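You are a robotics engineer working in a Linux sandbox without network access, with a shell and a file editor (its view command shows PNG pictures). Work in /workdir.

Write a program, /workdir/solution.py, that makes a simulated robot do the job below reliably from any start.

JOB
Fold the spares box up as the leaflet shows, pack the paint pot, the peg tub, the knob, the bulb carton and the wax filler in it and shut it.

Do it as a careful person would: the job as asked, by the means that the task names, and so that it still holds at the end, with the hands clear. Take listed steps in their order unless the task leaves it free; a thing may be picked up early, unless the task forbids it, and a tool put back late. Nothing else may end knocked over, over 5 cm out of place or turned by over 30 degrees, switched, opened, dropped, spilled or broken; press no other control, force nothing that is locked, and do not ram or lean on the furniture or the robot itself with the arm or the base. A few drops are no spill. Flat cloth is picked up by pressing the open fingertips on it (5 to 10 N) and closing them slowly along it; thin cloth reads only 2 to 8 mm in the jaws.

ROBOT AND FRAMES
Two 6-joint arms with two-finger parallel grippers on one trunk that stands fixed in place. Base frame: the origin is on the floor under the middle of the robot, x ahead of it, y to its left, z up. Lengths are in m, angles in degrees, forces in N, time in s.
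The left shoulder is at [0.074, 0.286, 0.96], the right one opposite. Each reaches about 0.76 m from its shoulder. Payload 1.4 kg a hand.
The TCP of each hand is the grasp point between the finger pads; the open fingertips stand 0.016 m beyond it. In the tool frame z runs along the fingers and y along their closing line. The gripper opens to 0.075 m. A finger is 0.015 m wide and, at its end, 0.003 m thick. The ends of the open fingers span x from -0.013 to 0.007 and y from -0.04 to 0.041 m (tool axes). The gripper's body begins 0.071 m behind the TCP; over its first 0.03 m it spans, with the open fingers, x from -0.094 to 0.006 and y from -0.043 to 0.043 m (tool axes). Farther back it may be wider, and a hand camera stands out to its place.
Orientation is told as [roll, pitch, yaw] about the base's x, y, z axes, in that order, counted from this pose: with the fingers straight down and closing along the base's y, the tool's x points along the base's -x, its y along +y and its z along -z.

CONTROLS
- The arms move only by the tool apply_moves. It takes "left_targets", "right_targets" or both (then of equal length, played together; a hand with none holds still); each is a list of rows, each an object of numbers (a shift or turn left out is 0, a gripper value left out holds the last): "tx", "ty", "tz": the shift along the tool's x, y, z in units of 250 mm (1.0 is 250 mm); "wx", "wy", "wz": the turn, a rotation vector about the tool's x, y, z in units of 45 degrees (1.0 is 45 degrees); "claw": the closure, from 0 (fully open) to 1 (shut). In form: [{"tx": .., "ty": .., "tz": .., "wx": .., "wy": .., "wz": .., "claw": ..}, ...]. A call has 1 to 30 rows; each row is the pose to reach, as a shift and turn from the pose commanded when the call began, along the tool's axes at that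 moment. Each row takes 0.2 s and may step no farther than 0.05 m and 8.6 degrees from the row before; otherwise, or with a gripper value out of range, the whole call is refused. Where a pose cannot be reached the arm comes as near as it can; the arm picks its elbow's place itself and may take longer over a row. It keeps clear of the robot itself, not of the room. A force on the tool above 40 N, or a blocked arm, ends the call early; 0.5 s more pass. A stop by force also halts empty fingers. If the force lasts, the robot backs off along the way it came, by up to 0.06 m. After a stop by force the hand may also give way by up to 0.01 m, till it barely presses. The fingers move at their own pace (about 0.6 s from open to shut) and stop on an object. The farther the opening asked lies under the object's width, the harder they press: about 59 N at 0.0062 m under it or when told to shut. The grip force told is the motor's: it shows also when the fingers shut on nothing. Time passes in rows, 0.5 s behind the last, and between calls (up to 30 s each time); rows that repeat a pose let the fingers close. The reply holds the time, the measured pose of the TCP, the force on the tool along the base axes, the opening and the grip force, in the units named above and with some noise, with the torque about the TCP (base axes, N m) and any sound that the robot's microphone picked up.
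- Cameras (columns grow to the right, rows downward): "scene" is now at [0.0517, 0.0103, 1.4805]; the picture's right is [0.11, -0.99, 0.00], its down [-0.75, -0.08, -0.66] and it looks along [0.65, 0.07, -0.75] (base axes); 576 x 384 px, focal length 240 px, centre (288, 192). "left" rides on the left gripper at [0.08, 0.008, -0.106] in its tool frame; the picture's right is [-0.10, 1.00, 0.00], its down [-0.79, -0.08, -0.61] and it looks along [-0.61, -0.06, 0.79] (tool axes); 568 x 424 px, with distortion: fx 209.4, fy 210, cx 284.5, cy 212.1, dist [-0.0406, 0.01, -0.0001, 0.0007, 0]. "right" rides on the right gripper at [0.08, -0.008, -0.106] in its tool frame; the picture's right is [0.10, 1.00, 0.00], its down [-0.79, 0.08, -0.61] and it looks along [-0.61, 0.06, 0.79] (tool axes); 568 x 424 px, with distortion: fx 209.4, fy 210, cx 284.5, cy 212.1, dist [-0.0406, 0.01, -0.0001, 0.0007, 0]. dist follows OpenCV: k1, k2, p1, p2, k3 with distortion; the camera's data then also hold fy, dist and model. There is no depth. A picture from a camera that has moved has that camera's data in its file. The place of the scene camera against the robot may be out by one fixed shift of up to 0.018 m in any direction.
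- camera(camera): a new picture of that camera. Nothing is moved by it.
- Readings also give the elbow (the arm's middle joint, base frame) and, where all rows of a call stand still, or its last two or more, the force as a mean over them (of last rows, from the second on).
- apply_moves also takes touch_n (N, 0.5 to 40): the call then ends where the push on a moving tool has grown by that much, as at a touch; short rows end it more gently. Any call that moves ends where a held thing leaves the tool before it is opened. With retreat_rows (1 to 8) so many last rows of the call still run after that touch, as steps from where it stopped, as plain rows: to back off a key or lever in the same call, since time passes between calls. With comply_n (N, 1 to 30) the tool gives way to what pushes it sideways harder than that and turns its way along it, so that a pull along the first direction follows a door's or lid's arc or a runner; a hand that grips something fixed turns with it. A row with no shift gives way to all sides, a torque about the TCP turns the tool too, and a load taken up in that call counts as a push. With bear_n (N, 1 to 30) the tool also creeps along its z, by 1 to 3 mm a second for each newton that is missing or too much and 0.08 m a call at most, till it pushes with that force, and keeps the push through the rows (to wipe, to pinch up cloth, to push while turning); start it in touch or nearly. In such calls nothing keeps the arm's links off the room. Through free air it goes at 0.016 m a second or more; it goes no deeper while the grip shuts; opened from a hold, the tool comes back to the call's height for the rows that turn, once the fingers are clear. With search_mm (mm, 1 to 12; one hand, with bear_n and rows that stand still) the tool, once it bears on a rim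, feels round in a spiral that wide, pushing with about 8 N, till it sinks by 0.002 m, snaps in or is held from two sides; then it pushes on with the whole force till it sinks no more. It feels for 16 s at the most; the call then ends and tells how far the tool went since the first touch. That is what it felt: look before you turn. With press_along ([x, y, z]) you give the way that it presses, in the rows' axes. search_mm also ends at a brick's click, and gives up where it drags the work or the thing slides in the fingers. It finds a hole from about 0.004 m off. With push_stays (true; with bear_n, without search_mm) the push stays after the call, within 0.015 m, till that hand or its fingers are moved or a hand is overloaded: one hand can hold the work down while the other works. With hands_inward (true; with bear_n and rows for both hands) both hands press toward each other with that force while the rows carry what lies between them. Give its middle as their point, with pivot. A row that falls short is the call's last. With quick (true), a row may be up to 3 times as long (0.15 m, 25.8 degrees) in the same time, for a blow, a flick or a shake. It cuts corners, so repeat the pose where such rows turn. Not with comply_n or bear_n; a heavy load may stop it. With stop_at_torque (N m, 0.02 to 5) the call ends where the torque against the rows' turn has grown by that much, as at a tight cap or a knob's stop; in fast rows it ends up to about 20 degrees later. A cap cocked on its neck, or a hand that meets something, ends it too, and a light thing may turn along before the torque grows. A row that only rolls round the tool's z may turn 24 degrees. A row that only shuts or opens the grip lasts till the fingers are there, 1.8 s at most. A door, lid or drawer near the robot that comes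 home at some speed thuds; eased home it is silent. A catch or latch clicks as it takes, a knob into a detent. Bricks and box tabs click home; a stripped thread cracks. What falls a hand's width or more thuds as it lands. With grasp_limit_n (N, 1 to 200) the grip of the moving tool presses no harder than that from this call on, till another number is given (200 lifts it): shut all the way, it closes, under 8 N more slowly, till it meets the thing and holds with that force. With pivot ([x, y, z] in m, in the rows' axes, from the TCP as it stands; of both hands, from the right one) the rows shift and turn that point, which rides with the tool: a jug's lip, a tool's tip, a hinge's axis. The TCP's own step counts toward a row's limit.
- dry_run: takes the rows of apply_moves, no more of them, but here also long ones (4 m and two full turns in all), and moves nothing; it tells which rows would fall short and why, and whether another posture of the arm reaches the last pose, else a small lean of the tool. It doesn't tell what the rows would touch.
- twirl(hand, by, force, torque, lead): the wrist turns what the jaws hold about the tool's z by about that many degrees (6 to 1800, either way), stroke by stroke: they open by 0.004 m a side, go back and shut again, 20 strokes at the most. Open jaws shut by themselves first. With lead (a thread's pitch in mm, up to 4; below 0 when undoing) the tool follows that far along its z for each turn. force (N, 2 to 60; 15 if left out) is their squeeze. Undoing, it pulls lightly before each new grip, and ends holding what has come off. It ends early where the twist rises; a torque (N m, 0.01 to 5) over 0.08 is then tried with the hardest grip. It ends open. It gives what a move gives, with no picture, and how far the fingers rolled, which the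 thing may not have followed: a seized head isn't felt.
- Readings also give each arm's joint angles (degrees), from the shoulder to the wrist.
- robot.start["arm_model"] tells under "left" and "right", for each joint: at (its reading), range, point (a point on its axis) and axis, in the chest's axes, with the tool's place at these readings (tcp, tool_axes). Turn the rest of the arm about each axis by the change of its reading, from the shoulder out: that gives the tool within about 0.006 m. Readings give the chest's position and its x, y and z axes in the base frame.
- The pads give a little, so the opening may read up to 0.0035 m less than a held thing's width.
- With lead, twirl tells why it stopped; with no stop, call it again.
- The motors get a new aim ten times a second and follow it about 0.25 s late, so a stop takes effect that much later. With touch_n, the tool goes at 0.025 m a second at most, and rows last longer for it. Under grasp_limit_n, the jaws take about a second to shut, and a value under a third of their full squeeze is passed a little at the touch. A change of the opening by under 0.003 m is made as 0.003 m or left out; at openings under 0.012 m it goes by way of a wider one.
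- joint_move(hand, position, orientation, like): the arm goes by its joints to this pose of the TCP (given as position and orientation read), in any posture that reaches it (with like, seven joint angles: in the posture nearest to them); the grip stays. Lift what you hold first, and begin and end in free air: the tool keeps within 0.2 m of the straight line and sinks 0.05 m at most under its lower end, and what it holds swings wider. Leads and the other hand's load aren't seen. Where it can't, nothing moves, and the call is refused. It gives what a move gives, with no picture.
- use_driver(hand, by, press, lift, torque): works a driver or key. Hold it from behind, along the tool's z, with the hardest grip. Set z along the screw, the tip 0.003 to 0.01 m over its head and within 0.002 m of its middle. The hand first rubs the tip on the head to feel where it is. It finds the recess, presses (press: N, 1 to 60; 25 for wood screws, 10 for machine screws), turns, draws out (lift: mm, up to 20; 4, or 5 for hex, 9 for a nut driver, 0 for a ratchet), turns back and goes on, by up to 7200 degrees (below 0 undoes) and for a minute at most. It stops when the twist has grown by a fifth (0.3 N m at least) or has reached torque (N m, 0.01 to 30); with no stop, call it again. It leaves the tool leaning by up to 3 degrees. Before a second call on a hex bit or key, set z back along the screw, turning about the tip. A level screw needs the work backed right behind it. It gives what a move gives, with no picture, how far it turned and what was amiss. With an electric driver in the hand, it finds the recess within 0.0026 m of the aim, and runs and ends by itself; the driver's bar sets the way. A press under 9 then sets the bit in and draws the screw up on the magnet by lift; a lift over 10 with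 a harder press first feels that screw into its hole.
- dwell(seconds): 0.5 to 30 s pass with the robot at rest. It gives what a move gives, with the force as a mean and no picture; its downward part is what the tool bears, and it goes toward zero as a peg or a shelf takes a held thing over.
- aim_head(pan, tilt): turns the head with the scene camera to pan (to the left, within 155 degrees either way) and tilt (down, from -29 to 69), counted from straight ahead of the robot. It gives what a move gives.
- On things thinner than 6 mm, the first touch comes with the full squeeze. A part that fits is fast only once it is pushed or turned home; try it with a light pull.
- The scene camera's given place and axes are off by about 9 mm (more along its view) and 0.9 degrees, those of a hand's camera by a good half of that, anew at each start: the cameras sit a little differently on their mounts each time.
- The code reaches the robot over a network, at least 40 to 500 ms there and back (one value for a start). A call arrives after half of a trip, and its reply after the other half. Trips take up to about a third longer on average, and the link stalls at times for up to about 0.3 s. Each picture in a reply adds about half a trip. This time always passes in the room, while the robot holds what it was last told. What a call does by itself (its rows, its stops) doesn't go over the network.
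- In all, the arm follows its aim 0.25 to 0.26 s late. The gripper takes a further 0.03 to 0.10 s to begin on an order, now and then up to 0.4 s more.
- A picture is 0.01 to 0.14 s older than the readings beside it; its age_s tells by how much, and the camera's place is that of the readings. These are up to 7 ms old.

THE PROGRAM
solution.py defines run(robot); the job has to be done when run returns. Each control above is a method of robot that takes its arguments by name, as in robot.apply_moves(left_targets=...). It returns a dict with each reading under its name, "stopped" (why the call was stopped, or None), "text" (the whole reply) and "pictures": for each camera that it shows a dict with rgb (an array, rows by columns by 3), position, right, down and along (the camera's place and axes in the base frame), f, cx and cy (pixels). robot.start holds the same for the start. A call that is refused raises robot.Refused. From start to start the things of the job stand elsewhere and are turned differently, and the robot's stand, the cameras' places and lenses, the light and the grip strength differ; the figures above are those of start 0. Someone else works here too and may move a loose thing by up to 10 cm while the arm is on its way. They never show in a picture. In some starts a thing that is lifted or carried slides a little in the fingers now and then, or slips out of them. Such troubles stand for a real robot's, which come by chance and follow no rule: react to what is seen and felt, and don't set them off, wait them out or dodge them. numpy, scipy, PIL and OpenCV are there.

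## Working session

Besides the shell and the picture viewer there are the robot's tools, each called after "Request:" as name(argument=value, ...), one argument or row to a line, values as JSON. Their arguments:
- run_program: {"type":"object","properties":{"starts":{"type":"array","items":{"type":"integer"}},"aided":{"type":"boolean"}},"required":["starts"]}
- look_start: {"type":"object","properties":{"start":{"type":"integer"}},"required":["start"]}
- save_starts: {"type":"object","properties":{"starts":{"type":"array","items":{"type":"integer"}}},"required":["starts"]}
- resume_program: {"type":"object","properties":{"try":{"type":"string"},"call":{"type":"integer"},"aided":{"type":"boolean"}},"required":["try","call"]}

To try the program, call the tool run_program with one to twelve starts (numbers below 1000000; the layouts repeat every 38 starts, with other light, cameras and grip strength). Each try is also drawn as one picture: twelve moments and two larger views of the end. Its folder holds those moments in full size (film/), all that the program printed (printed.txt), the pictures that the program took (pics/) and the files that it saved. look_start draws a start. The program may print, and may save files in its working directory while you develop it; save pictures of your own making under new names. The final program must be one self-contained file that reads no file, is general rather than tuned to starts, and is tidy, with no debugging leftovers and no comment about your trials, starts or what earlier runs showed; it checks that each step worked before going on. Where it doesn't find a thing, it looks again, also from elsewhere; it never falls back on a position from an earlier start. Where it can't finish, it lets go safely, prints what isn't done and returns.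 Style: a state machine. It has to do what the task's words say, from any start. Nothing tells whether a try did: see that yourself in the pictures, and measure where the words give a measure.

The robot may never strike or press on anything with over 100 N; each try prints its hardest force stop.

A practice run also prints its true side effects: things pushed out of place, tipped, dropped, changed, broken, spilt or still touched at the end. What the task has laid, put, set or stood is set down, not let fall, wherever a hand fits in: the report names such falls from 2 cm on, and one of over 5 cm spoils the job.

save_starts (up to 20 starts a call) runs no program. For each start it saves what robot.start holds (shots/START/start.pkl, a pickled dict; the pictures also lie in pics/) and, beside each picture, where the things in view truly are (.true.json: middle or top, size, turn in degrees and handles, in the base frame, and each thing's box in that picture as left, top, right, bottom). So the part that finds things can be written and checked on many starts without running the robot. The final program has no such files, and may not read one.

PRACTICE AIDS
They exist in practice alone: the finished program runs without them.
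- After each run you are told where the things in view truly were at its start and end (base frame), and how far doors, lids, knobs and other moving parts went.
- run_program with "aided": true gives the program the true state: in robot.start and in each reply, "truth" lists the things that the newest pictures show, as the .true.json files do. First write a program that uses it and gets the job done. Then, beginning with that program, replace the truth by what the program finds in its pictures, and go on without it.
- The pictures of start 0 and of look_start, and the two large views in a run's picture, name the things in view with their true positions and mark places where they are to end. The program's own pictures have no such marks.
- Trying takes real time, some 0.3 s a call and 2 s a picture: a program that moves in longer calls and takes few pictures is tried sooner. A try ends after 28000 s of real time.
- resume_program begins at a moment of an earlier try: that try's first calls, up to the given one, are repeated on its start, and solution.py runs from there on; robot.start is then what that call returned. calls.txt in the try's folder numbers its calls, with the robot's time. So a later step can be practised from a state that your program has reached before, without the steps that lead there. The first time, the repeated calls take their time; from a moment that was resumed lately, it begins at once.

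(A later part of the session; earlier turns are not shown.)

View /workdir/tmp/a.png

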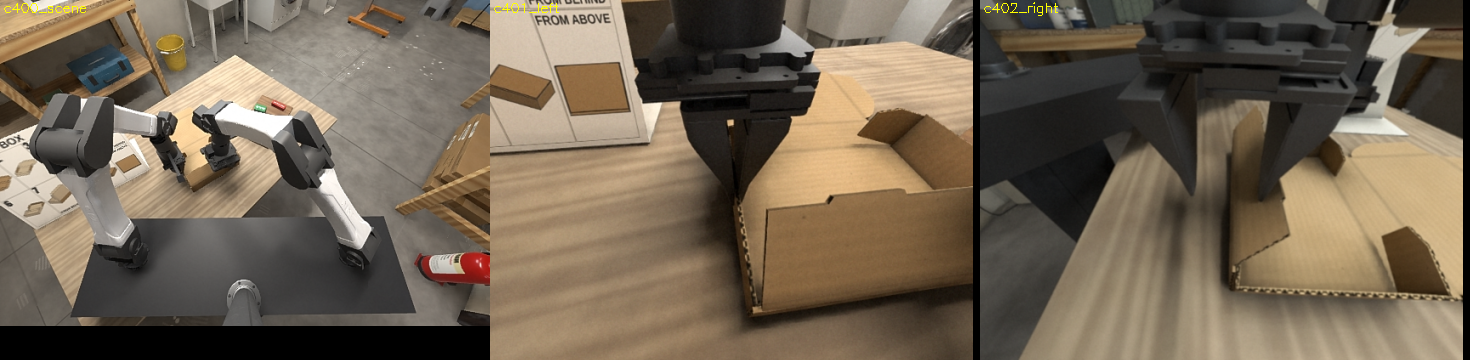

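```bash
cd /workdir && cat src/6_folds.py
```

```text
# ---------------------------------------------------------------------------------------------
# The folds. Each is written in the box frame; `do` is a Rehearsal or the Performer.
#
# A fresh crease is stiff and springs flat again unless it is bent past about 30 degrees. After
# that it is soft, and comes back to about two thirds of the fold: so all folds go well past square.
# ---------------------------------------------------------------------------------------------

PIN_Y = SIDE_Y + 0.012
SET_TIME = 7  # seconds for which a fold is held
ONE_CARD, DOUBLE_WALL = (0.001, 0.006), (0.005, 0.013)  # what the jaws read on them

# The flaps that are folded by gripping and twisting: the way up, how far, and a frame on the crease.
Flap = collections.namedtuple('Flap', 'side over crease')
FLAPS = {'left side': Flap(LEFT, 137, shift(0, SIDE_Y, CARD / 2)),
         'right side': Flap(RIGHT, 137, shift(0, -SIDE_Y, CARD / 2)),
         'left lid wing': Flap(LEFT, 148, shift(0.19, WING_Y, CARD / 2)),
         'right lid wing': Flap(RIGHT, 148, shift(0.19, -WING_Y, CARD / 2)),
         'lid flap': Flap(LEFT, 120, shift(FLAP_X, 0, CARD / 2) @ turn(Z, -90))}


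def flap_grip(name, angle, pitch, along=0.0):
    """Fingers on both faces of a flap that stands at this angle."""
    side, _, crease = FLAPS[name]
    return crease @ turn(X, side * angle) @ shift(along, side * 0.019) @ leaning(side, 90, pitch)


def wall_grip(side, angle, pitch):
    return flap_grip(f'{SIDE_NAME[side]} side', angle, pitch)


def between_ears(pitch):
    """Where on a side wall the wedge-shaped fingers are as far from one ear as from the other."""
    return 0.0007 * (pitch - 20)


def front_grip(side, lean, along=0.035):
    """Fingers on both faces of the finished front wall."""
    return shift(-0.0735, side * along, 0.022) @ leaning(side, lean, 0, -90 * side)


def wall_holds(box):
    """For each wall that stands, grips on it and what the jaws should read."""
    styles = [(pitch, along + between_ears(pitch)) for along in (0, -0.027, 0.027) for pitch in (15, 0, 30, -20)]
    holds = [([flap_grip(name, box.angles[name], *style) for style in styles], ONE_CARD)
             for name in ('left side', 'right side') if box.angles[name] > 60]
    if box.is_locked('inner wall'):
        holds.append(([front_grip(side, lean, 0.0) for lean in (0, 20, -20) for side in SIDE_NAME],
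                      DOUBLE_WALL))
    return holds


def tipping_hold(side, wall, slant):
    """A grip on the front wall or on this hand's side wall, and what the jaws should read."""
    if wall == 'front':
        return front_grip(side, slant), DOUBLE_WALL
    return shift(x=0.036 + between_ears(slant)) @ wall_grip(side, 89, slant), ONE_CARD


def nosed_up(angle):
    """The box tipped on its front edge, so that the lid leaves the table."""
    return turn(Y, -angle, (-0.078, 0, 0))


def take(do, side, pose, gap, reads):
    """Come down over a wall, check on the way that the box still lies there, and grip it."""
    do.reach(side, backed(pose, 0.055), gap)
    do.look(side)
    do.move(side, [pose], gap)
    do.grip(side, reads)


def take_side_wall(do, side, pitch):
    take(do, side, wall_grip(side, do.angle(f'{SIDE_NAME[side]} side'), pitch), 0.04, ONE_CARD)


def let_go(do, side, pose, gap=0.025):
    do.jaws(side, gap)
    do.move(side, [backed(pose, 0.055)])
    do.leave(side)


def pin_pose(side, y, pitch):
    return shift(0, y, CARD) @ leaning(side, 20, pitch)


def pin(do, side, pose, force):
    """Hold the card down with closed fingers."""
    do.reach(side, backed(pose, 0.06), 0.0)
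    do.look(side)
    do.move(side, [raised(pose, 0.01)])
    do.press(side, pose, force)
    return pose


def unpin(do, side, pose):
    do.move(side, [pose], step=0.008)
    do.move(side, [backed(pose, 0.07)])


def pad_on_edge(side, along, pitch, lean=6, twist=15):
    """Open jaws over one side of the flat blank, the outer finger's pad against its edge. The
    twist puts the pad's lower corner first, so that it does not ride up on the card."""
    return (shift(along, side * EDGE_Y) @ turn(Z, side * twist) @ turn(Y, -pitch) @ leaning(side, lean)
            @ shift(y=-side * FULL_GAP / 2))


def off_edge(side, hold, height):
    return shift(0, side * 0.013, height) @ hold


def meet_edge(do, side, hold, squeezes):
    """Draw a fingertip along the table up to the blank's edge, and press on that ever harder."""
    do.move(side, [off_edge(side, hold, 0.012)])
    do.press(side, off_edge(side, hold, 0), 2)
    for squeeze in squeezes:
        do.push(side, [hold], [[0, -side * squeeze, -2 - 0.25 * squeeze]], 0.008)


def start_side_by_edge(do, side, pin_pitch, pitch, along):
    """Pin one side and lift the blank by its other edge, till that side's crease has given."""
    def lift(angles, squeeze):
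        cos, sin = cos_sin(angles)
        radius, raising = SIDE_Y + EDGE_Y, np.minimum(angles / 12, 2)
        poses = (shift(0, side * radius * (1 - cos), radius * sin)
                 @ [pad_on_edge(-side, along, pitch + 0.5 * angle, 6 - 0.35 * angle) for angle in angles])
        forces = np.c_[0 * cos, side * (squeeze * cos + raising * sin), raising * cos - squeeze * sin]
        do.push(-side, list(poses), forces, 0.008)
        do.arrived(-side, poses[-1], 0.02)

    hold = pad_on_edge(-side, along, pitch)
    do.reach(-side, off_edge(-side, hold, 0.06), FULL_GAP)
    pinned = pin(do, side, pin_pose(side, side * PIN_Y, pin_pitch), 18)
    meet_edge(do, -side, hold, (3, 6, 9))
    lift(span(4, 12), 9)
    lift(span(20, 52), 8)
    do.wait(SET_TIME)
    lift(span(40, 2), 6)
    do.move(-side, [off_edge(-side, hold, 0.01), off_edge(-side, hold, 0.06)])
    unpin(do, side, pinned)


def start_side_by_wall(do, side, pin_pitch, pitch, along):
    """Pin one side and lift the blank by the opposite wall, till that side's crease has given."""
    def lifted(angle):
        return (turn(X, -side * angle, (0, side * SIDE_Y, CARD / 2)) @ shift(along)
                @ wall_grip(-side, 85 - 0.7 * angle, pitch))

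    take(do, -side, shift(along) @ wall_grip(-side, do.angle(f'{SIDE_NAME[-side]} side'), pitch), 0.04, ONE_CARD)
    pinned = pin(do, side, pin_pose(side, side * PIN_Y, pin_pitch), 18)
    do.move(-side, [lifted(angle) for angle in span(0, 60)])
    do.wait(SET_TIME)
    do.move(-side, [lifted(angle) for angle in span(60, 0)])
    let_go(do, -side, lifted(0))
    unpin(do, side, pinned)


def scoop_pose(name, lean, pitch, gap, out, height, along=0.0):
    """Open jaws aslant before a flap, the lower fingertip so far out from the crease."""
    side, _, crease = FLAPS[name]
    pose = crease @ shift(along, side * out, height - CARD / 2) @ leaning(side, lean, pitch)
    return pose @ shift(y=np.sign(pose[2, 1]) * gap / 2)


def twist_up(do, side, name, grip, first, top):
    """Fold a gripped flap right over, which presses the rest of the box on the table."""
    last = min(88, 0.69 * top)
    do.move(side, [grip(angle) for angle in span(first, top)])
    do.wait(SET_TIME)
    do.move(side, [grip(angle) for angle in span(top, last)])
    do.expect({name: 0.69 * top - 15})
    do.jaws(side, 0.025)
    do.move(side, [raised(grip(last), 0.055)])


def fold_further(do, name, side, pitch):
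    """Take a flap that stands already, but not upright enough, and fold it right over."""
    grip, first = partial(flap_grip, name, pitch=pitch), np.clip(do.angle(name) + 10, 55, 90)
    take(do, side, grip(first), 0.05, ONE_CARD)
    twist_up(do, side, name, grip, first, FLAPS[name].over)


def fold_side(do, side, pitch, along, helper_pitch, helper_along):
    name = f'{SIDE_NAME[side]} side'
    scoop = partial(scoop_pose, name, 42, pitch, 0.03, along=along)
    grip = partial(flap_grip, name, pitch=pitch, along=along)
    if do.angle(name) < 6.5:
        by_wall = do.angle(f'{SIDE_NAME[-side]} side') > 50
        start = start_side_by_wall if by_wall else start_side_by_edge
        start(do, side, min(pitch - 5, 20), helper_pitch, helper_along)
        do.expect({name: 13})
        if by_wall:  # the box can be slid by that wall, so the rest may be done elsewhere
            return
    do.reach(side, scoop(0.062, 0.05), 0.03)
    pinned = pin(do, -side, shift(helper_along) @ pin_pose(-side, 0.0, min(helper_pitch + 5, 35)), 10)
    do.look(side)
    do.move(side, [scoop(0.06, 0.014)])
    floor = do.table_offset(side, scoop(0.06, 0.003)) + 0.003
    skim = np.interp(do.angle(name), (8, 18), (0.002, 0.006))
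    floor += do.skim(side, [scoop(out, floor + skim) for out in (0.06, 0.059, 0.054, 0.049, 0.044, 0.038)])
    path = ((0.028, 0.009), (0.02, 0.022), (0.012, 0.034), (0.006, 0.02))
    do.move(side, [scoop(out, floor + height) for out, height in path], step=0.008)
    do.move(side, [grip(48)])
    do.grip(side, ONE_CARD)
    unpin(do, -side, pinned)
    do.leave(-side)
    twist_up(do, side, name, grip, 48, FLAPS[name].over)


def fold_ear(do, side, end, pitch, helper_pitch):
    """Twist an ear in while the other hand holds the opposite wall. The jaws start askew to it."""
    name, wall = f'{SIDE_NAME[side]} {end} ear', f'{SIDE_NAME[side]} side'
    way = -1 if end == 'front' else 1

    def grip(wall_angle, angle, jaw_angle):
        panel = Box(np.eye(4), {wall: wall_angle, name: angle}).frame(name)
        askew_by = turn(Y, -way * (jaw_angle - angle))
        return (panel @ shift(way * (EAR_X + 0.022), side * 0.13, CARD / 2) @ askew_by
                @ turn(X, -90 * side) @ turn(Z, 90 - 90 * way) @ leaning(side, 0, pitch))

    take_side_wall(do, -side, helper_pitch)
    first = do.angle(name)
    jaws = max(45, first)
    do.reach(side, backed(grip(do.angle(wall), first, jaws), 0.05), 0.07)
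    do.look(side)
    do.move(side, [grip(do.angle(wall), first, jaws)])
    do.move(side, [grip(77, first + (jaws - first) / 3, jaws)], 0.0)
    do.grip(side, ONE_CARD)
    do.move(side, [grip(76, angle, angle) for angle in span(jaws, 140)])
    do.wait(SET_TIME)
    do.move(side, [grip(76, angle, angle) for angle in span(140, 85)])
    do.expect({name: 80})
    let_go(do, side, grip(76, 85, 85))
    let_go(do, -side, wall_grip(-side, do.angle(f'{SIDE_NAME[-side]} side'), helper_pitch))


def raise_front_wall(do, side, slide, pitch):
    """Stand the box on its nose: the table then folds the front wall up."""
    def tipped(angle):
        nose = shift(slide * angle / 85, 0, -0.004 * min(1, angle / 10))
        wall = upright + (89 - upright) * min(1, angle / 20)
        return nose @ turn(Y, -angle, (-WALL_X, 0, CARD / 2)) @ shift(x=0.01) @ wall_grip(side, wall, pitch)

    upright = do.angle(f'{SIDE_NAME[side]} side')
    take(do, side, tipped(0), 0.04, ONE_CARD)
    do.move(side, [tipped(angle) for angle in span(0, 85)])
    do.wait(SET_TIME)
    do.move(side, [tipped(angle) for angle in span(85, 0)])
    do.expect({'front wall': 40})
    let_go(do, side, tipped(0))


def at_flap(side, lean, x, z, gap=0.05, y=0.06, pitch=0):
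    """Jaws that close along the box's x, with the inner fingertip at this place."""
    pose = shift(x, side * y, z) @ leaning(side, lean, pitch, -90 * side)
    return pose @ shift(y=-np.sign(pose[0, 1]) * gap / 2)


def meet_straight_flap(do, side, tip):
    """Stand the front flap up with the back of a finger. Returns the way on over the ears, which
    never leads outward: that would open the wall again."""
    def behind_edge(angle):
        cos, sin = cos_sin(angle)
        return -WALL_X - 0.1 * cos - 0.004, 0.1 * sin - 0.013

    def over_wall(angle):
        cos, sin = cos_sin(angle)
        return -0.0735 + 0.039 * sin, 0.05 + 0.037 * cos

    path = [behind_edge(angle) for angle in span(np.clip(do.box.raised_front(), 30, 60), 90, 12)]
    x, z = path[0]
    do.reach(side, tip(x - 0.018, z + 0.05, 0), 0.0)
    do.move(side, [tip(*at, 0) for at in [(x - 0.018, z)] + path], step=0.012)
    do.move(side, [tip(*over_wall(0))], 0.05, step=0.008)
    return ([tip(*over_wall(angle)) for angle in span(-15, 90, 3)]
            + [tip(over_wall(90)[0], z) for z in span(0.048, 0.026, 0.002)])


def meet_bent_flap(do, side, tip):
    """The same for a flap that has been rolled before: the outer finger closes the wall."""
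    do.reach(side, tip(-0.125, 0.11, pitch=45), 0.05)
    do.move(side, [tip(-0.125, 0.065, pitch=45)])
    do.lever(side, [tip(x, 0.069, pitch=45) for x in span(-0.11, -0.043, 0.002)], 0.015, 6)
    return [tip(x, z, pitch=pitch)
            for x, z, pitch in np.linspace((-0.033, 0.069, 45), (-0.024, 0.026, 22), 22)]


def roll_front_wall(do, side, lean, helper_pitch):
    """Roll the front flap over the ears and pinch it home. Both side walls are stood upright
    first, as a leaning one holds its ear so high that the flap would catch on it."""
    tip = partial(at_flap, side, lean)
    take_side_wall(do, -side, helper_pitch)
    do.move(-side, [wall_grip(-side, 90, helper_pitch)])
    do.reach(side, tip(-0.03, 0.08, 0, 0.15), 0.0)
    do.move(side, [tip(-0.03, 0.036, 0, y) for y in (0.15, 0.121, 0.121)], step=0.012)
    do.move(side, [tip(-0.03, z, 0, 0.14) for z in (0.04, 0.1)])
    meet_flap = meet_bent_flap if do.box.raised_front() > 85 else meet_straight_flap
    do.lever(side, meet_flap(do, side, tip), 0.01, 28)
    do.expect({'front wall': 90, 'wall top': 80, 'inner wall': 45})
    let_go(do, -side, wall_grip(-side, 90, helper_pitch))
    for x, z, gap, y in ((-0.05, 0.02, 0.04, 0.05), (-0.052, 0.01, 0.036, 0.04),
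                         (-0.056, -0.003, 0.029, 0.03), (-0.06, -0.008, 0.022, 0.03),
                         (-0.062, 0.017, 0.02, 0.03)):
        do.move(side, [tip(x, z, gap, y)], gap, step=0.012)
    click_inner_wall(do, side, lean)


def click_inner_wall(do, side, lean):
    """Pinch the double wall, and let the pads creep down it: they drag the tabs into their slots."""
    low = raised(front_grip(side, lean, 0.03), -0.007)
    do.grip(side, (DOUBLE_WALL[0], 0.03))
    for squeeze in (15, 12, 20, 20):
        do.jaws(side, 0.028)
        do.sink(side, low)
        if do.pinch(side, 0.0088):
            do.jaws(side, 0.0, squeeze)
            for force in span(squeeze, 1.65 * squeeze, 3.5):
                do.press(side, low, force)
                if do.heard('click') or do.tip(side)[2] < 0.005:
                    break
            do.move(side, [low], step=0.008)
        if do.heard('click'):
            break
    else:
        raise Setback('the tabs did not click home')
    do.expect(TRAY)
    let_go(do, side, low, 0.03)


def fold_lid_flap(do, name, pitch, holder, share):
    """One hand tips the box, so that the other gets a finger under a flap of the lid."""
    side = FLAPS[name].side
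    scoop, grip = partial(scoop_pose, name, 45, pitch), partial(flap_grip, name, pitch=pitch)
    hold, reads = tipping_hold(-side, *holder)
    do.reach(side, scoop(FULL_GAP, 0.075, 0.06), FULL_GAP)
    take(do, -side, hold, 0.035, reads)
    do.look(side)
    do.move(side, [scoop(FULL_GAP, 0.075, 0.018)])
    do.move(-side, [nosed_up(8.5 if name == 'lid flap' else 11) @ hold])
    do.move(side, [scoop(FULL_GAP, 0.018, 0.018)], step=0.012)
    do.move(-side, [hold])
    do.move(side, [scoop(0.03, out, 0.02) for out in (0.014, 0.006)], 0.03, step=0.008)
    do.move(side, [grip(45)])
    do.grip(side, ONE_CARD)
    let_go(do, -side, hold, 0.03)
    twist_up(do, side, name, grip, 45, 95 + share * (FLAPS[name].over - 95))


def behind_lid(side, angle, x, pitch, y=0.075, off=0.003, crease=0.0):
    """Closed fingers from one side at the outer face of the lid, raised in all by this angle."""
    crease = max(crease, angle - 90)
    lid = Box(np.eye(4), {'back wall': angle - crease, 'lid': crease}).frame('lid')
    tip = carry(lid, np.array([[x, side * y, -off]]))[0]
    return shift(*tip) @ leaning(side, 48, pitch - min(angle, 110) / 5)


def raise_back_wall(do, side, pitch, lean, along):
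    """Tip the box, put closed fingers under the lid close to the back wall, and lever it up."""
    def rod(angle, **place):
        return behind_lid(side, angle, 0.165, pitch, **place)

    hold = front_grip(-side, lean, along)
    do.reach(side, raised(rod(0, y=0.15), 0.07), 0.0)
    take(do, -side, hold, 0.035, DOUBLE_WALL)
    do.look(side)
    do.move(-side, [nosed_up(9) @ hold])
    do.move(side, [rod(0, y=0.15, off=-0.007), rod(0, y=0.085, off=-0.007)], step=0.012)
    do.move(-side, [raised(hold, -0.012)])
    do.lever(side, [rod(angle) for angle in span(6, 87, 2)], 0.015, 12)
    do.wait(SET_TIME)
    do.move(side, [rod(angle, off=0.01) for angle in span(80, 40, 20)] + [rod(35, y=0.17, off=0.02)])
    do.expect({'back wall': 42, 'lid': 2})
    let_go(do, -side, hold, 0.03)


def astride(side, point, gap, lean, pitch=20):
    """Jaws that close along the box's x, with the front fingertip at a point."""
    pose = shift(*point) @ leaning(side, lean, pitch, -90 * side)
    return pose @ shift(y=np.sign(pose[0, 1]) * gap / 2)


def push_lid(do, side, pitch, last):
    """Push the lid from behind till it has been raised by this angle. Returns the hand's pose."""
    def rod(angle, off=0.003):
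        x, y = (np.interp(angle, (70, 115), ends) for ends in ((0.22, 0.225), (0.075, 0.035)))
        return behind_lid(side, angle, x, pitch, y, off, crease)

    first, crease = do.box.raised_lid(), do.angle('lid')
    do.move(side, [rod(first, 0.035)])
    do.lever(side, [rod(angle) for angle in span(min(first, last) - 8, last, 2)], 0.02, 8)
    return rod


def shut_lid(do, side, pitch, lean):
    """Crease the lid while the other hand holds the box, bring it over, and tuck its flap in."""
    def beside_lid():
        return behind_lid(side, do.box.raised_lid(), 0.22, pitch, 0.15, 0.035, do.angle('lid'))

    if do.angle('lid') < 10:
        hold = front_grip(-side, 40, 0.06)
        do.reach(side, beside_lid(), 0.0)
        take(do, -side, hold, 0.035, DOUBLE_WALL)
        do.look(side)
        rod = push_lid(do, side, pitch, 127)
        do.wait(3)
        do.move(side, [rod(angle, 0.012) for angle in span(120, 60, 12)])
        do.expect({'back wall': 48, 'lid': 15})
        do.move(side, [beside_lid()])
        do.move(-side, [hold])
        let_go(do, -side, hold, 0.03)
    do.reach(side, beside_lid(), 0.0)
    stop = astride(-side, (-0.081, side * 0.03, 0.02), 0, lean, 40)
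    do.reach(-side, shift(-0.02, 0, 0.04) @ stop, 0.0)
    do.look(-side)
    do.move(-side, [shift(-0.01) @ stop, stop], step=0.01)
    rod = push_lid(do, side, pitch, 153)
    do.expect({'back wall': 89, 'lid': 64})
    tuck_flap(do, side, lean, stop, rod(153, 0.04))


def tuck_flap(do, side, lean, stop, clear):
    """One finger keeps the lid down and the other bends the flap in behind the front wall, while
    the other hand backs the box up. The flap's spring then holds the lid shut."""
    def jaws_at(x, z, gap=0.038):
        return astride(-side, (x, -side * 0.01, z), gap, lean)

    backing = astride(side, (0.089, side * 0.01, 0.025), 0, 25, 0)
    do.move(-side, [shift(-0.035) @ stop, jaws_at(-0.125, 0.14), jaws_at(-0.075, 0.145)], 0.038)
    do.look(-side)
    do.move(-side, [jaws_at(-0.072, 0.115), jaws_at(-0.073, 0.088)], step=0.01)
    do.move(side, [clear, shift(0.025, 0, 0.07) @ backing, shift(0.02) @ backing])
    do.move(side, [backing], step=0.008)
    do.steer(-side, [jaws_at(*at) for at in ((-0.065, 0.085), (-0.057, 0.081), (-0.057, 0.071),
                                             (-0.058, 0.061), (-0.059, 0.053))], 0.012)
    do.move(-side, [jaws_at(-0.075, 0.055), jaws_at(-0.09, 0.052)], step=0.008)
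    do.press(-side, jaws_at(-0.09, 0.037), 5)
    do.wait(SET_TIME)
    do.expect(SHUT)
    do.move(side, [shift(0.02) @ backing, shift(0.025, 0, 0.07) @ backing])
    do.move(-side, [jaws_at(-0.09, 0.04), jaws_at(-0.095, 0.11)], step=0.01)


def press_lid(do, side, pitch, lean):
    """Press a lid whose flap is in all the way down."""
    pose = shift(-0.05, side * 0.01, 0.048) @ leaning(side, lean, pitch)
    do.reach(side, raised(pose, 0.07), 0.0)
    do.look(side)
    do.press(side, pose, 6)
    do.wait(SET_TIME)
    do.expect(SHUT)
    do.move(side, [pose, raised(pose, 0.07)], step=0.01)
```

```bash
cd /workdir && cat src/2_box.py && diff src_089/6_folds.py src/6_folds.py
```

```text
# ---------------------------------------------------------------------------------------------
# The box: flat panels on creases
# ---------------------------------------------------------------------------------------------

CARD = 0.0028
SIDE_Y, EAR_X, WALL_X, LID_X, FLAP_X, WING_Y = 0.1065, 0.0731, 0.0766, 0.1237, 0.267, 0.1018
EDGE_Y = 0.1537
SIDE_NAME = {LEFT: 'left', RIGHT: 'right'}


def both_halves(half):
    return half + [(x, -y) for x, y in reversed(half)]


def blank_panels():
    """Rows of name, parent, a point on the crease, the crease's axis and the flat outline."""
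    rows = [
        ('floor', None, (0, 0), Z, both_halves([(-WALL_X, SIDE_Y), (WALL_X, SIDE_Y)])),
        ('front wall', 'floor', (-WALL_X, 0), Y, both_halves([(-0.1236, 0.107), (-WALL_X, 0.107)])),
        ('wall top', 'front wall', (-0.1236, 0), Y,
         both_halves([(-0.1304, 0.1035), (-0.1236, 0.1035)])),
        ('inner wall', 'wall top', (-0.1304, 0), Y,
         both_halves([(-0.1765, 0.101), (-0.1304, 0.1035)])),
        ('back wall', 'floor', (WALL_X, 0), -Y, both_halves([(WALL_X, 0.107), (LID_X, 0.107)])),
        ('lid', 'back wall', (LID_X, 0), -Y, both_halves([(LID_X, WING_Y), (FLAP_X, WING_Y)])),
        ('lid flap', 'lid', (FLAP_X, 0), -Y, both_halves([(FLAP_X, 0.0965), (0.3056, 0.087)]))]
    for side, name in SIDE_NAME.items():
        for part, parent, (x, y), axis, outline in (
                ('side', 'floor', (0, SIDE_Y), side * X,
                 [(-EAR_X, SIDE_Y), (-EAR_X, EDGE_Y), (EAR_X, EDGE_Y), (EAR_X, SIDE_Y)]),
                ('front ear', f'{name} side', (-EAR_X, 0), Y,
                 [(-0.134, 0.11), (-0.134, 0.142), (-0.1144, 0.1518), (-EAR_X, 0.1518),
                  (-EAR_X, 0.11)]),
                ('back ear', f'{name} side', (EAR_X, 0), -Y,
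                 [(EAR_X, 0.11), (EAR_X, 0.1518), (0.1076, 0.1518), (0.126, 0.142), (0.126, 0.11)]),
                ('lid wing', 'lid', (0, WING_Y), side * X,
                 [(0.1283, WING_Y), (0.1326, 0.115), (0.144, 0.126), (0.171, 0.141),
                  (0.244, 0.141), (0.2594, WING_Y)])):
            outline = [(u, side * v) for u, v in outline][::side]
            rows.append((f'{name} {part}', parent, (x, side * y), axis, outline))
    return rows


class Blank:
    """The cut of the blank, with points along the panels' edges for matching to pictures."""

    def __init__(self):
        self.names, parents, points, axes, outlines = zip(*blank_panels())
        self.parents = [None if name is None else self.names.index(name) for name in parents]
        self.pivots = np.array([(x, y, CARD / 2) for x, y in points])
        self.axes = np.array(axes)
        self.carried_by = np.eye(len(self.names), dtype=bool)
        self.borders = np.tile([0.0, 0.0, -1.0], (len(self.names), 6, 1))
        self.corners, edges = [], []
        for panel, outline in enumerate(outlines):
            if panel:
                self.carried_by[panel] |= self.carried_by[self.parents[panel]]
            corners = np.array([(x, y, CARD / 2) for x, y in outline])
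            self.corners.append(corners)
            for k, (start, end) in enumerate(zip(corners, np.roll(corners, -1, 0))):
                outward = np.cross(Z, unit(end - start))
                self.borders[panel, k] = [*outward[:2], -outward @ start]
                count = int(norm(end - start) / 0.006)
                edges += [(panel, start + (end - start) * (i + 0.5) / count, outward)
                          for i in range(count)]
        self.edge_panels, self.edge_points, self.edge_outward = map(np.array, zip(*edges))

    def beyond(self, flat):
        """How far points (panels, points, 3), each in its panel's frame, are outside of it."""
        lines = self.borders
        return (flat[..., :2] @ np.swapaxes(lines[..., :2], 1, 2) + lines[:, None, :, 2]).max(-1)


BLANK = Blank()
TRAY = {'front wall': 90, 'wall top': 79, 'inner wall': 100.5, 'left side': 89, 'right side': 89,
        'left front ear': 90, 'right front ear': 90}  # as they lock when the tabs click home
TUCKED = {'lid flap': 88, 'left lid wing': 88, 'right lid wing': 88, 'left back ear': 90,
          'right back ear': 90}
SHUT = TUCKED | {'back wall': 88, 'lid': 93}


class Box:
    """Where the box lies and how far each crease is folded."""

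    def __init__(self, pose, angles=None):
        self.pose = pose
        self.angles = dict.fromkeys(BLANK.names, 0.0) | (angles or {})

    def changed(self, angles=None, pose=None):
        return Box(self.pose if pose is None else pose, self.angles | (angles or {}))

    def raised_lid(self):
        """The lid's angle from where it lay flat: 180 when it is shut."""
        return self.angles['back wall'] + self.angles['lid']

    def raised_front(self):
        """The same for the far end of the front wall's flap."""
        return sum(self.angles[name] for name in ('front wall', 'wall top', 'inner wall'))

    def is_locked(self, name):
        """Whether a crease is held by other panels, and mostly hidden by them."""
        if name in TRAY:
            return abs(self.angles['inner wall'] - TRAY['inner wall']) < 0.1
        return name in TUCKED and self.raised_lid() > 160

    def frames(self):
        """For each panel, the pose that takes it from the flat blank to where it is."""
        frames = [self.pose]
        for panel, name in list(enumerate(BLANK.names))[1:]:
            fold = turn(BLANK.axes[panel], self.angles[name], BLANK.pivots[panel])
            frames.append(frames[BLANK.parents[panel]] @ fold)
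        return np.array(frames)

    def frame(self, name):
        return self.frames()[BLANK.names.index(name)]

    def edges(self):
        """Points on the panels' edges, the way out of the panel there, and its normal."""
        frames = self.frames()[BLANK.edge_panels]
        points = carry(frames, BLANK.edge_points[:, None])[:, 0]
        outward = np.einsum('nij,nj->ni', frames[:, :3, :3], BLANK.edge_outward)
        return points, outward, frames[:, :3, 2]

    def clearance(self, middles, radii):
        """How far balls (..., balls, 3) are from the card."""
        flat = carry(inv(self.frames()), middles.reshape(-1, 3))
        apart = np.hypot(np.maximum(BLANK.beyond(flat), 0), flat[..., 2] - CARD / 2).min(0)
        return (apart.reshape(middles.shape[:-1]) - radii - CARD / 2).min(-1)

    def first_hit(self, eye, points):
        """The panel that each ray from the eye through a point meets first (-1: none), and
        how far along the way to that point."""
        to_flat = inv(self.frames())
        origin = carry(to_flat, eye[None])
        rays = carry(to_flat, points) - origin
        along = (CARD / 2 - origin[..., 2]) / (rays[..., 2] + 1e-12)
        inside = BLANK.beyond(origin + rays * along[..., None]) < CARD / 2
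        along = np.where(inside & (along > 0), along, np.inf)
        nearest = along.min(0)
        return np.where(np.isfinite(nearest), along.argmin(0), -1), nearest


def in_box(box, points):
    return (abs(carry(inv(box.pose), points)[..., :2]) < [WALL_X, SIDE_Y]).all(-1)


199c199,200
<     path = ((0.058, skim), (0.038, skim), (0.028, 0.009), (0.02, 0.022), (0.012, 0.034), (0.006, 0.02))
---
>     floor += do.skim(side, [scoop(out, floor + skim) for out in (0.06, 0.059, 0.054, 0.049, 0.044, 0.038)])
>     path = ((0.028, 0.009), (0.02, 0.022), (0.012, 0.034), (0.006, 0.02))
251,255c252,256
< def roll_front_wall(do, side, lean, helper_pitch):
<     """Push the front flap up and over the ears with the back of a finger, then pinch it home."""
<     def inner_tip(x, z, gap, y=0.04):
<         pose = shift(x, side * y, z) @ leaning(side, lean, 0, -90 * side)
<         return pose @ shift(y=-np.sign(pose[0, 1]) * gap / 2)
---
> def at_flap(side, lean, x, z, gap=0.05, y=0.06, pitch=0):
>     """Jaws that close along the box's x, with the inner fingertip at this place."""
>     pose = shift(x, side * y, z) @ leaning(side, lean, pitch, -90 * side)
>     return pose @ shift(y=-np.sign(pose[0, 1]) * gap / 2)
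> 
256a258,260
> def meet_straight_flap(do, side, tip):
>     """Stand the front flap up with the back of a finger. Returns the way on over the ears, which
>     never leads outward: that would open the wall again."""
263c267,284
<         return -0.0735 + 0.036 * sin, 0.05 + 0.036 * cos
---
>         return -0.0735 + 0.039 * sin, 0.05 + 0.037 * cos
> 
>     path = [behind_edge(angle) for angle in span(np.clip(do.box.raised_front(), 30, 60), 90, 12)]
>     x, z = path[0]
>     do.reach(side, tip(x - 0.018, z + 0.05, 0), 0.0)
>     do.move(side, [tip(*at, 0) for at in [(x - 0.018, z)] + path], step=0.012)
>     do.move(side, [tip(*over_wall(0))], 0.05, step=0.008)
>     return ([tip(*over_wall(angle)) for angle in span(-15, 90, 3)]
>             + [tip(over_wall(90)[0], z) for z in span(0.048, 0.026, 0.002)])
> 
> 
> def meet_bent_flap(do, side, tip):
>     """The same for a flap that has been rolled before: the outer finger closes the wall."""
>     do.reach(side, tip(-0.125, 0.11, pitch=45), 0.05)
>     do.move(side, [tip(-0.125, 0.065, pitch=45)])
>     do.lever(side, [tip(x, 0.069, pitch=45) for x in span(-0.11, -0.043, 0.002)], 0.015, 6)
>     return [tip(x, z, pitch=pitch)
>             for x, z, pitch in np.linspace((-0.033, 0.069, 45), (-0.024, 0.026, 22), 22)]
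264a286,290
> 
> def roll_front_wall(do, side, lean, helper_pitch):
>     """Roll the front flap over the ears and pinch it home. Both side walls are stood upright
>     first, as a leaning one holds its ear so high that the flap would catch on it."""
>     tip = partial(at_flap, side, lean)
267,275c293,298
<     first = min(do.angle('front wall'), 60)
<     x, z = behind_edge(first)
<     do.reach(side, inner_tip(x - 0.018, z + 0.05, 0), 0.0)
<     path = [(x - 0.018, z)] + [behind_edge(angle) for angle in span(first, 90, 12)]
<     do.move(side, [inner_tip(*at, 0) for at in path + [over_wall(0)]], step=0.012)
<     do.lever(side, [inner_tip(*over_wall(angle), 0) for angle in span(-15, 45, 3)], 0.01, 14)
<     path = [over_wall(65), (-0.04, 0.055), (-0.043, 0.042), (-0.044, 0.03)]
<     do.steer(side, [inner_tip(*at, 0.05) for at in path], 0.028, 0.05)
<     do.expect({'front wall': 90, 'wall top': 70, 'inner wall': 30})
---
>     do.reach(side, tip(-0.03, 0.08, 0, 0.15), 0.0)
>     do.move(side, [tip(-0.03, 0.036, 0, y) for y in (0.15, 0.121, 0.121)], step=0.012)
>     do.move(side, [tip(-0.03, z, 0, 0.14) for z in (0.04, 0.1)])
>     meet_flap = meet_bent_flap if do.box.raised_front() > 85 else meet_straight_flap
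>     do.lever(side, meet_flap(do, side, tip), 0.01, 28)
>     do.expect({'front wall': 90, 'wall top': 80, 'inner wall': 45})
277,279c300,303
<     for x, z, gap in ((-0.05, 0.025, 0.04), (-0.052, 0.01, 0.036), (-0.056, -0.003, 0.029),
<                       (-0.06, -0.008, 0.022), (-0.062, 0.017, 0.02)):
<         do.move(side, [inner_tip(x, z, gap, 0.03)], gap, step=0.012)
---
>     for x, z, gap, y in ((-0.05, 0.02, 0.04, 0.05), (-0.052, 0.01, 0.036, 0.04),
>                          (-0.056, -0.003, 0.029, 0.03), (-0.06, -0.008, 0.022, 0.03),
>                          (-0.062, 0.017, 0.02, 0.03)):
>         do.move(side, [tip(x, z, gap, y)], gap, step=0.012)
```

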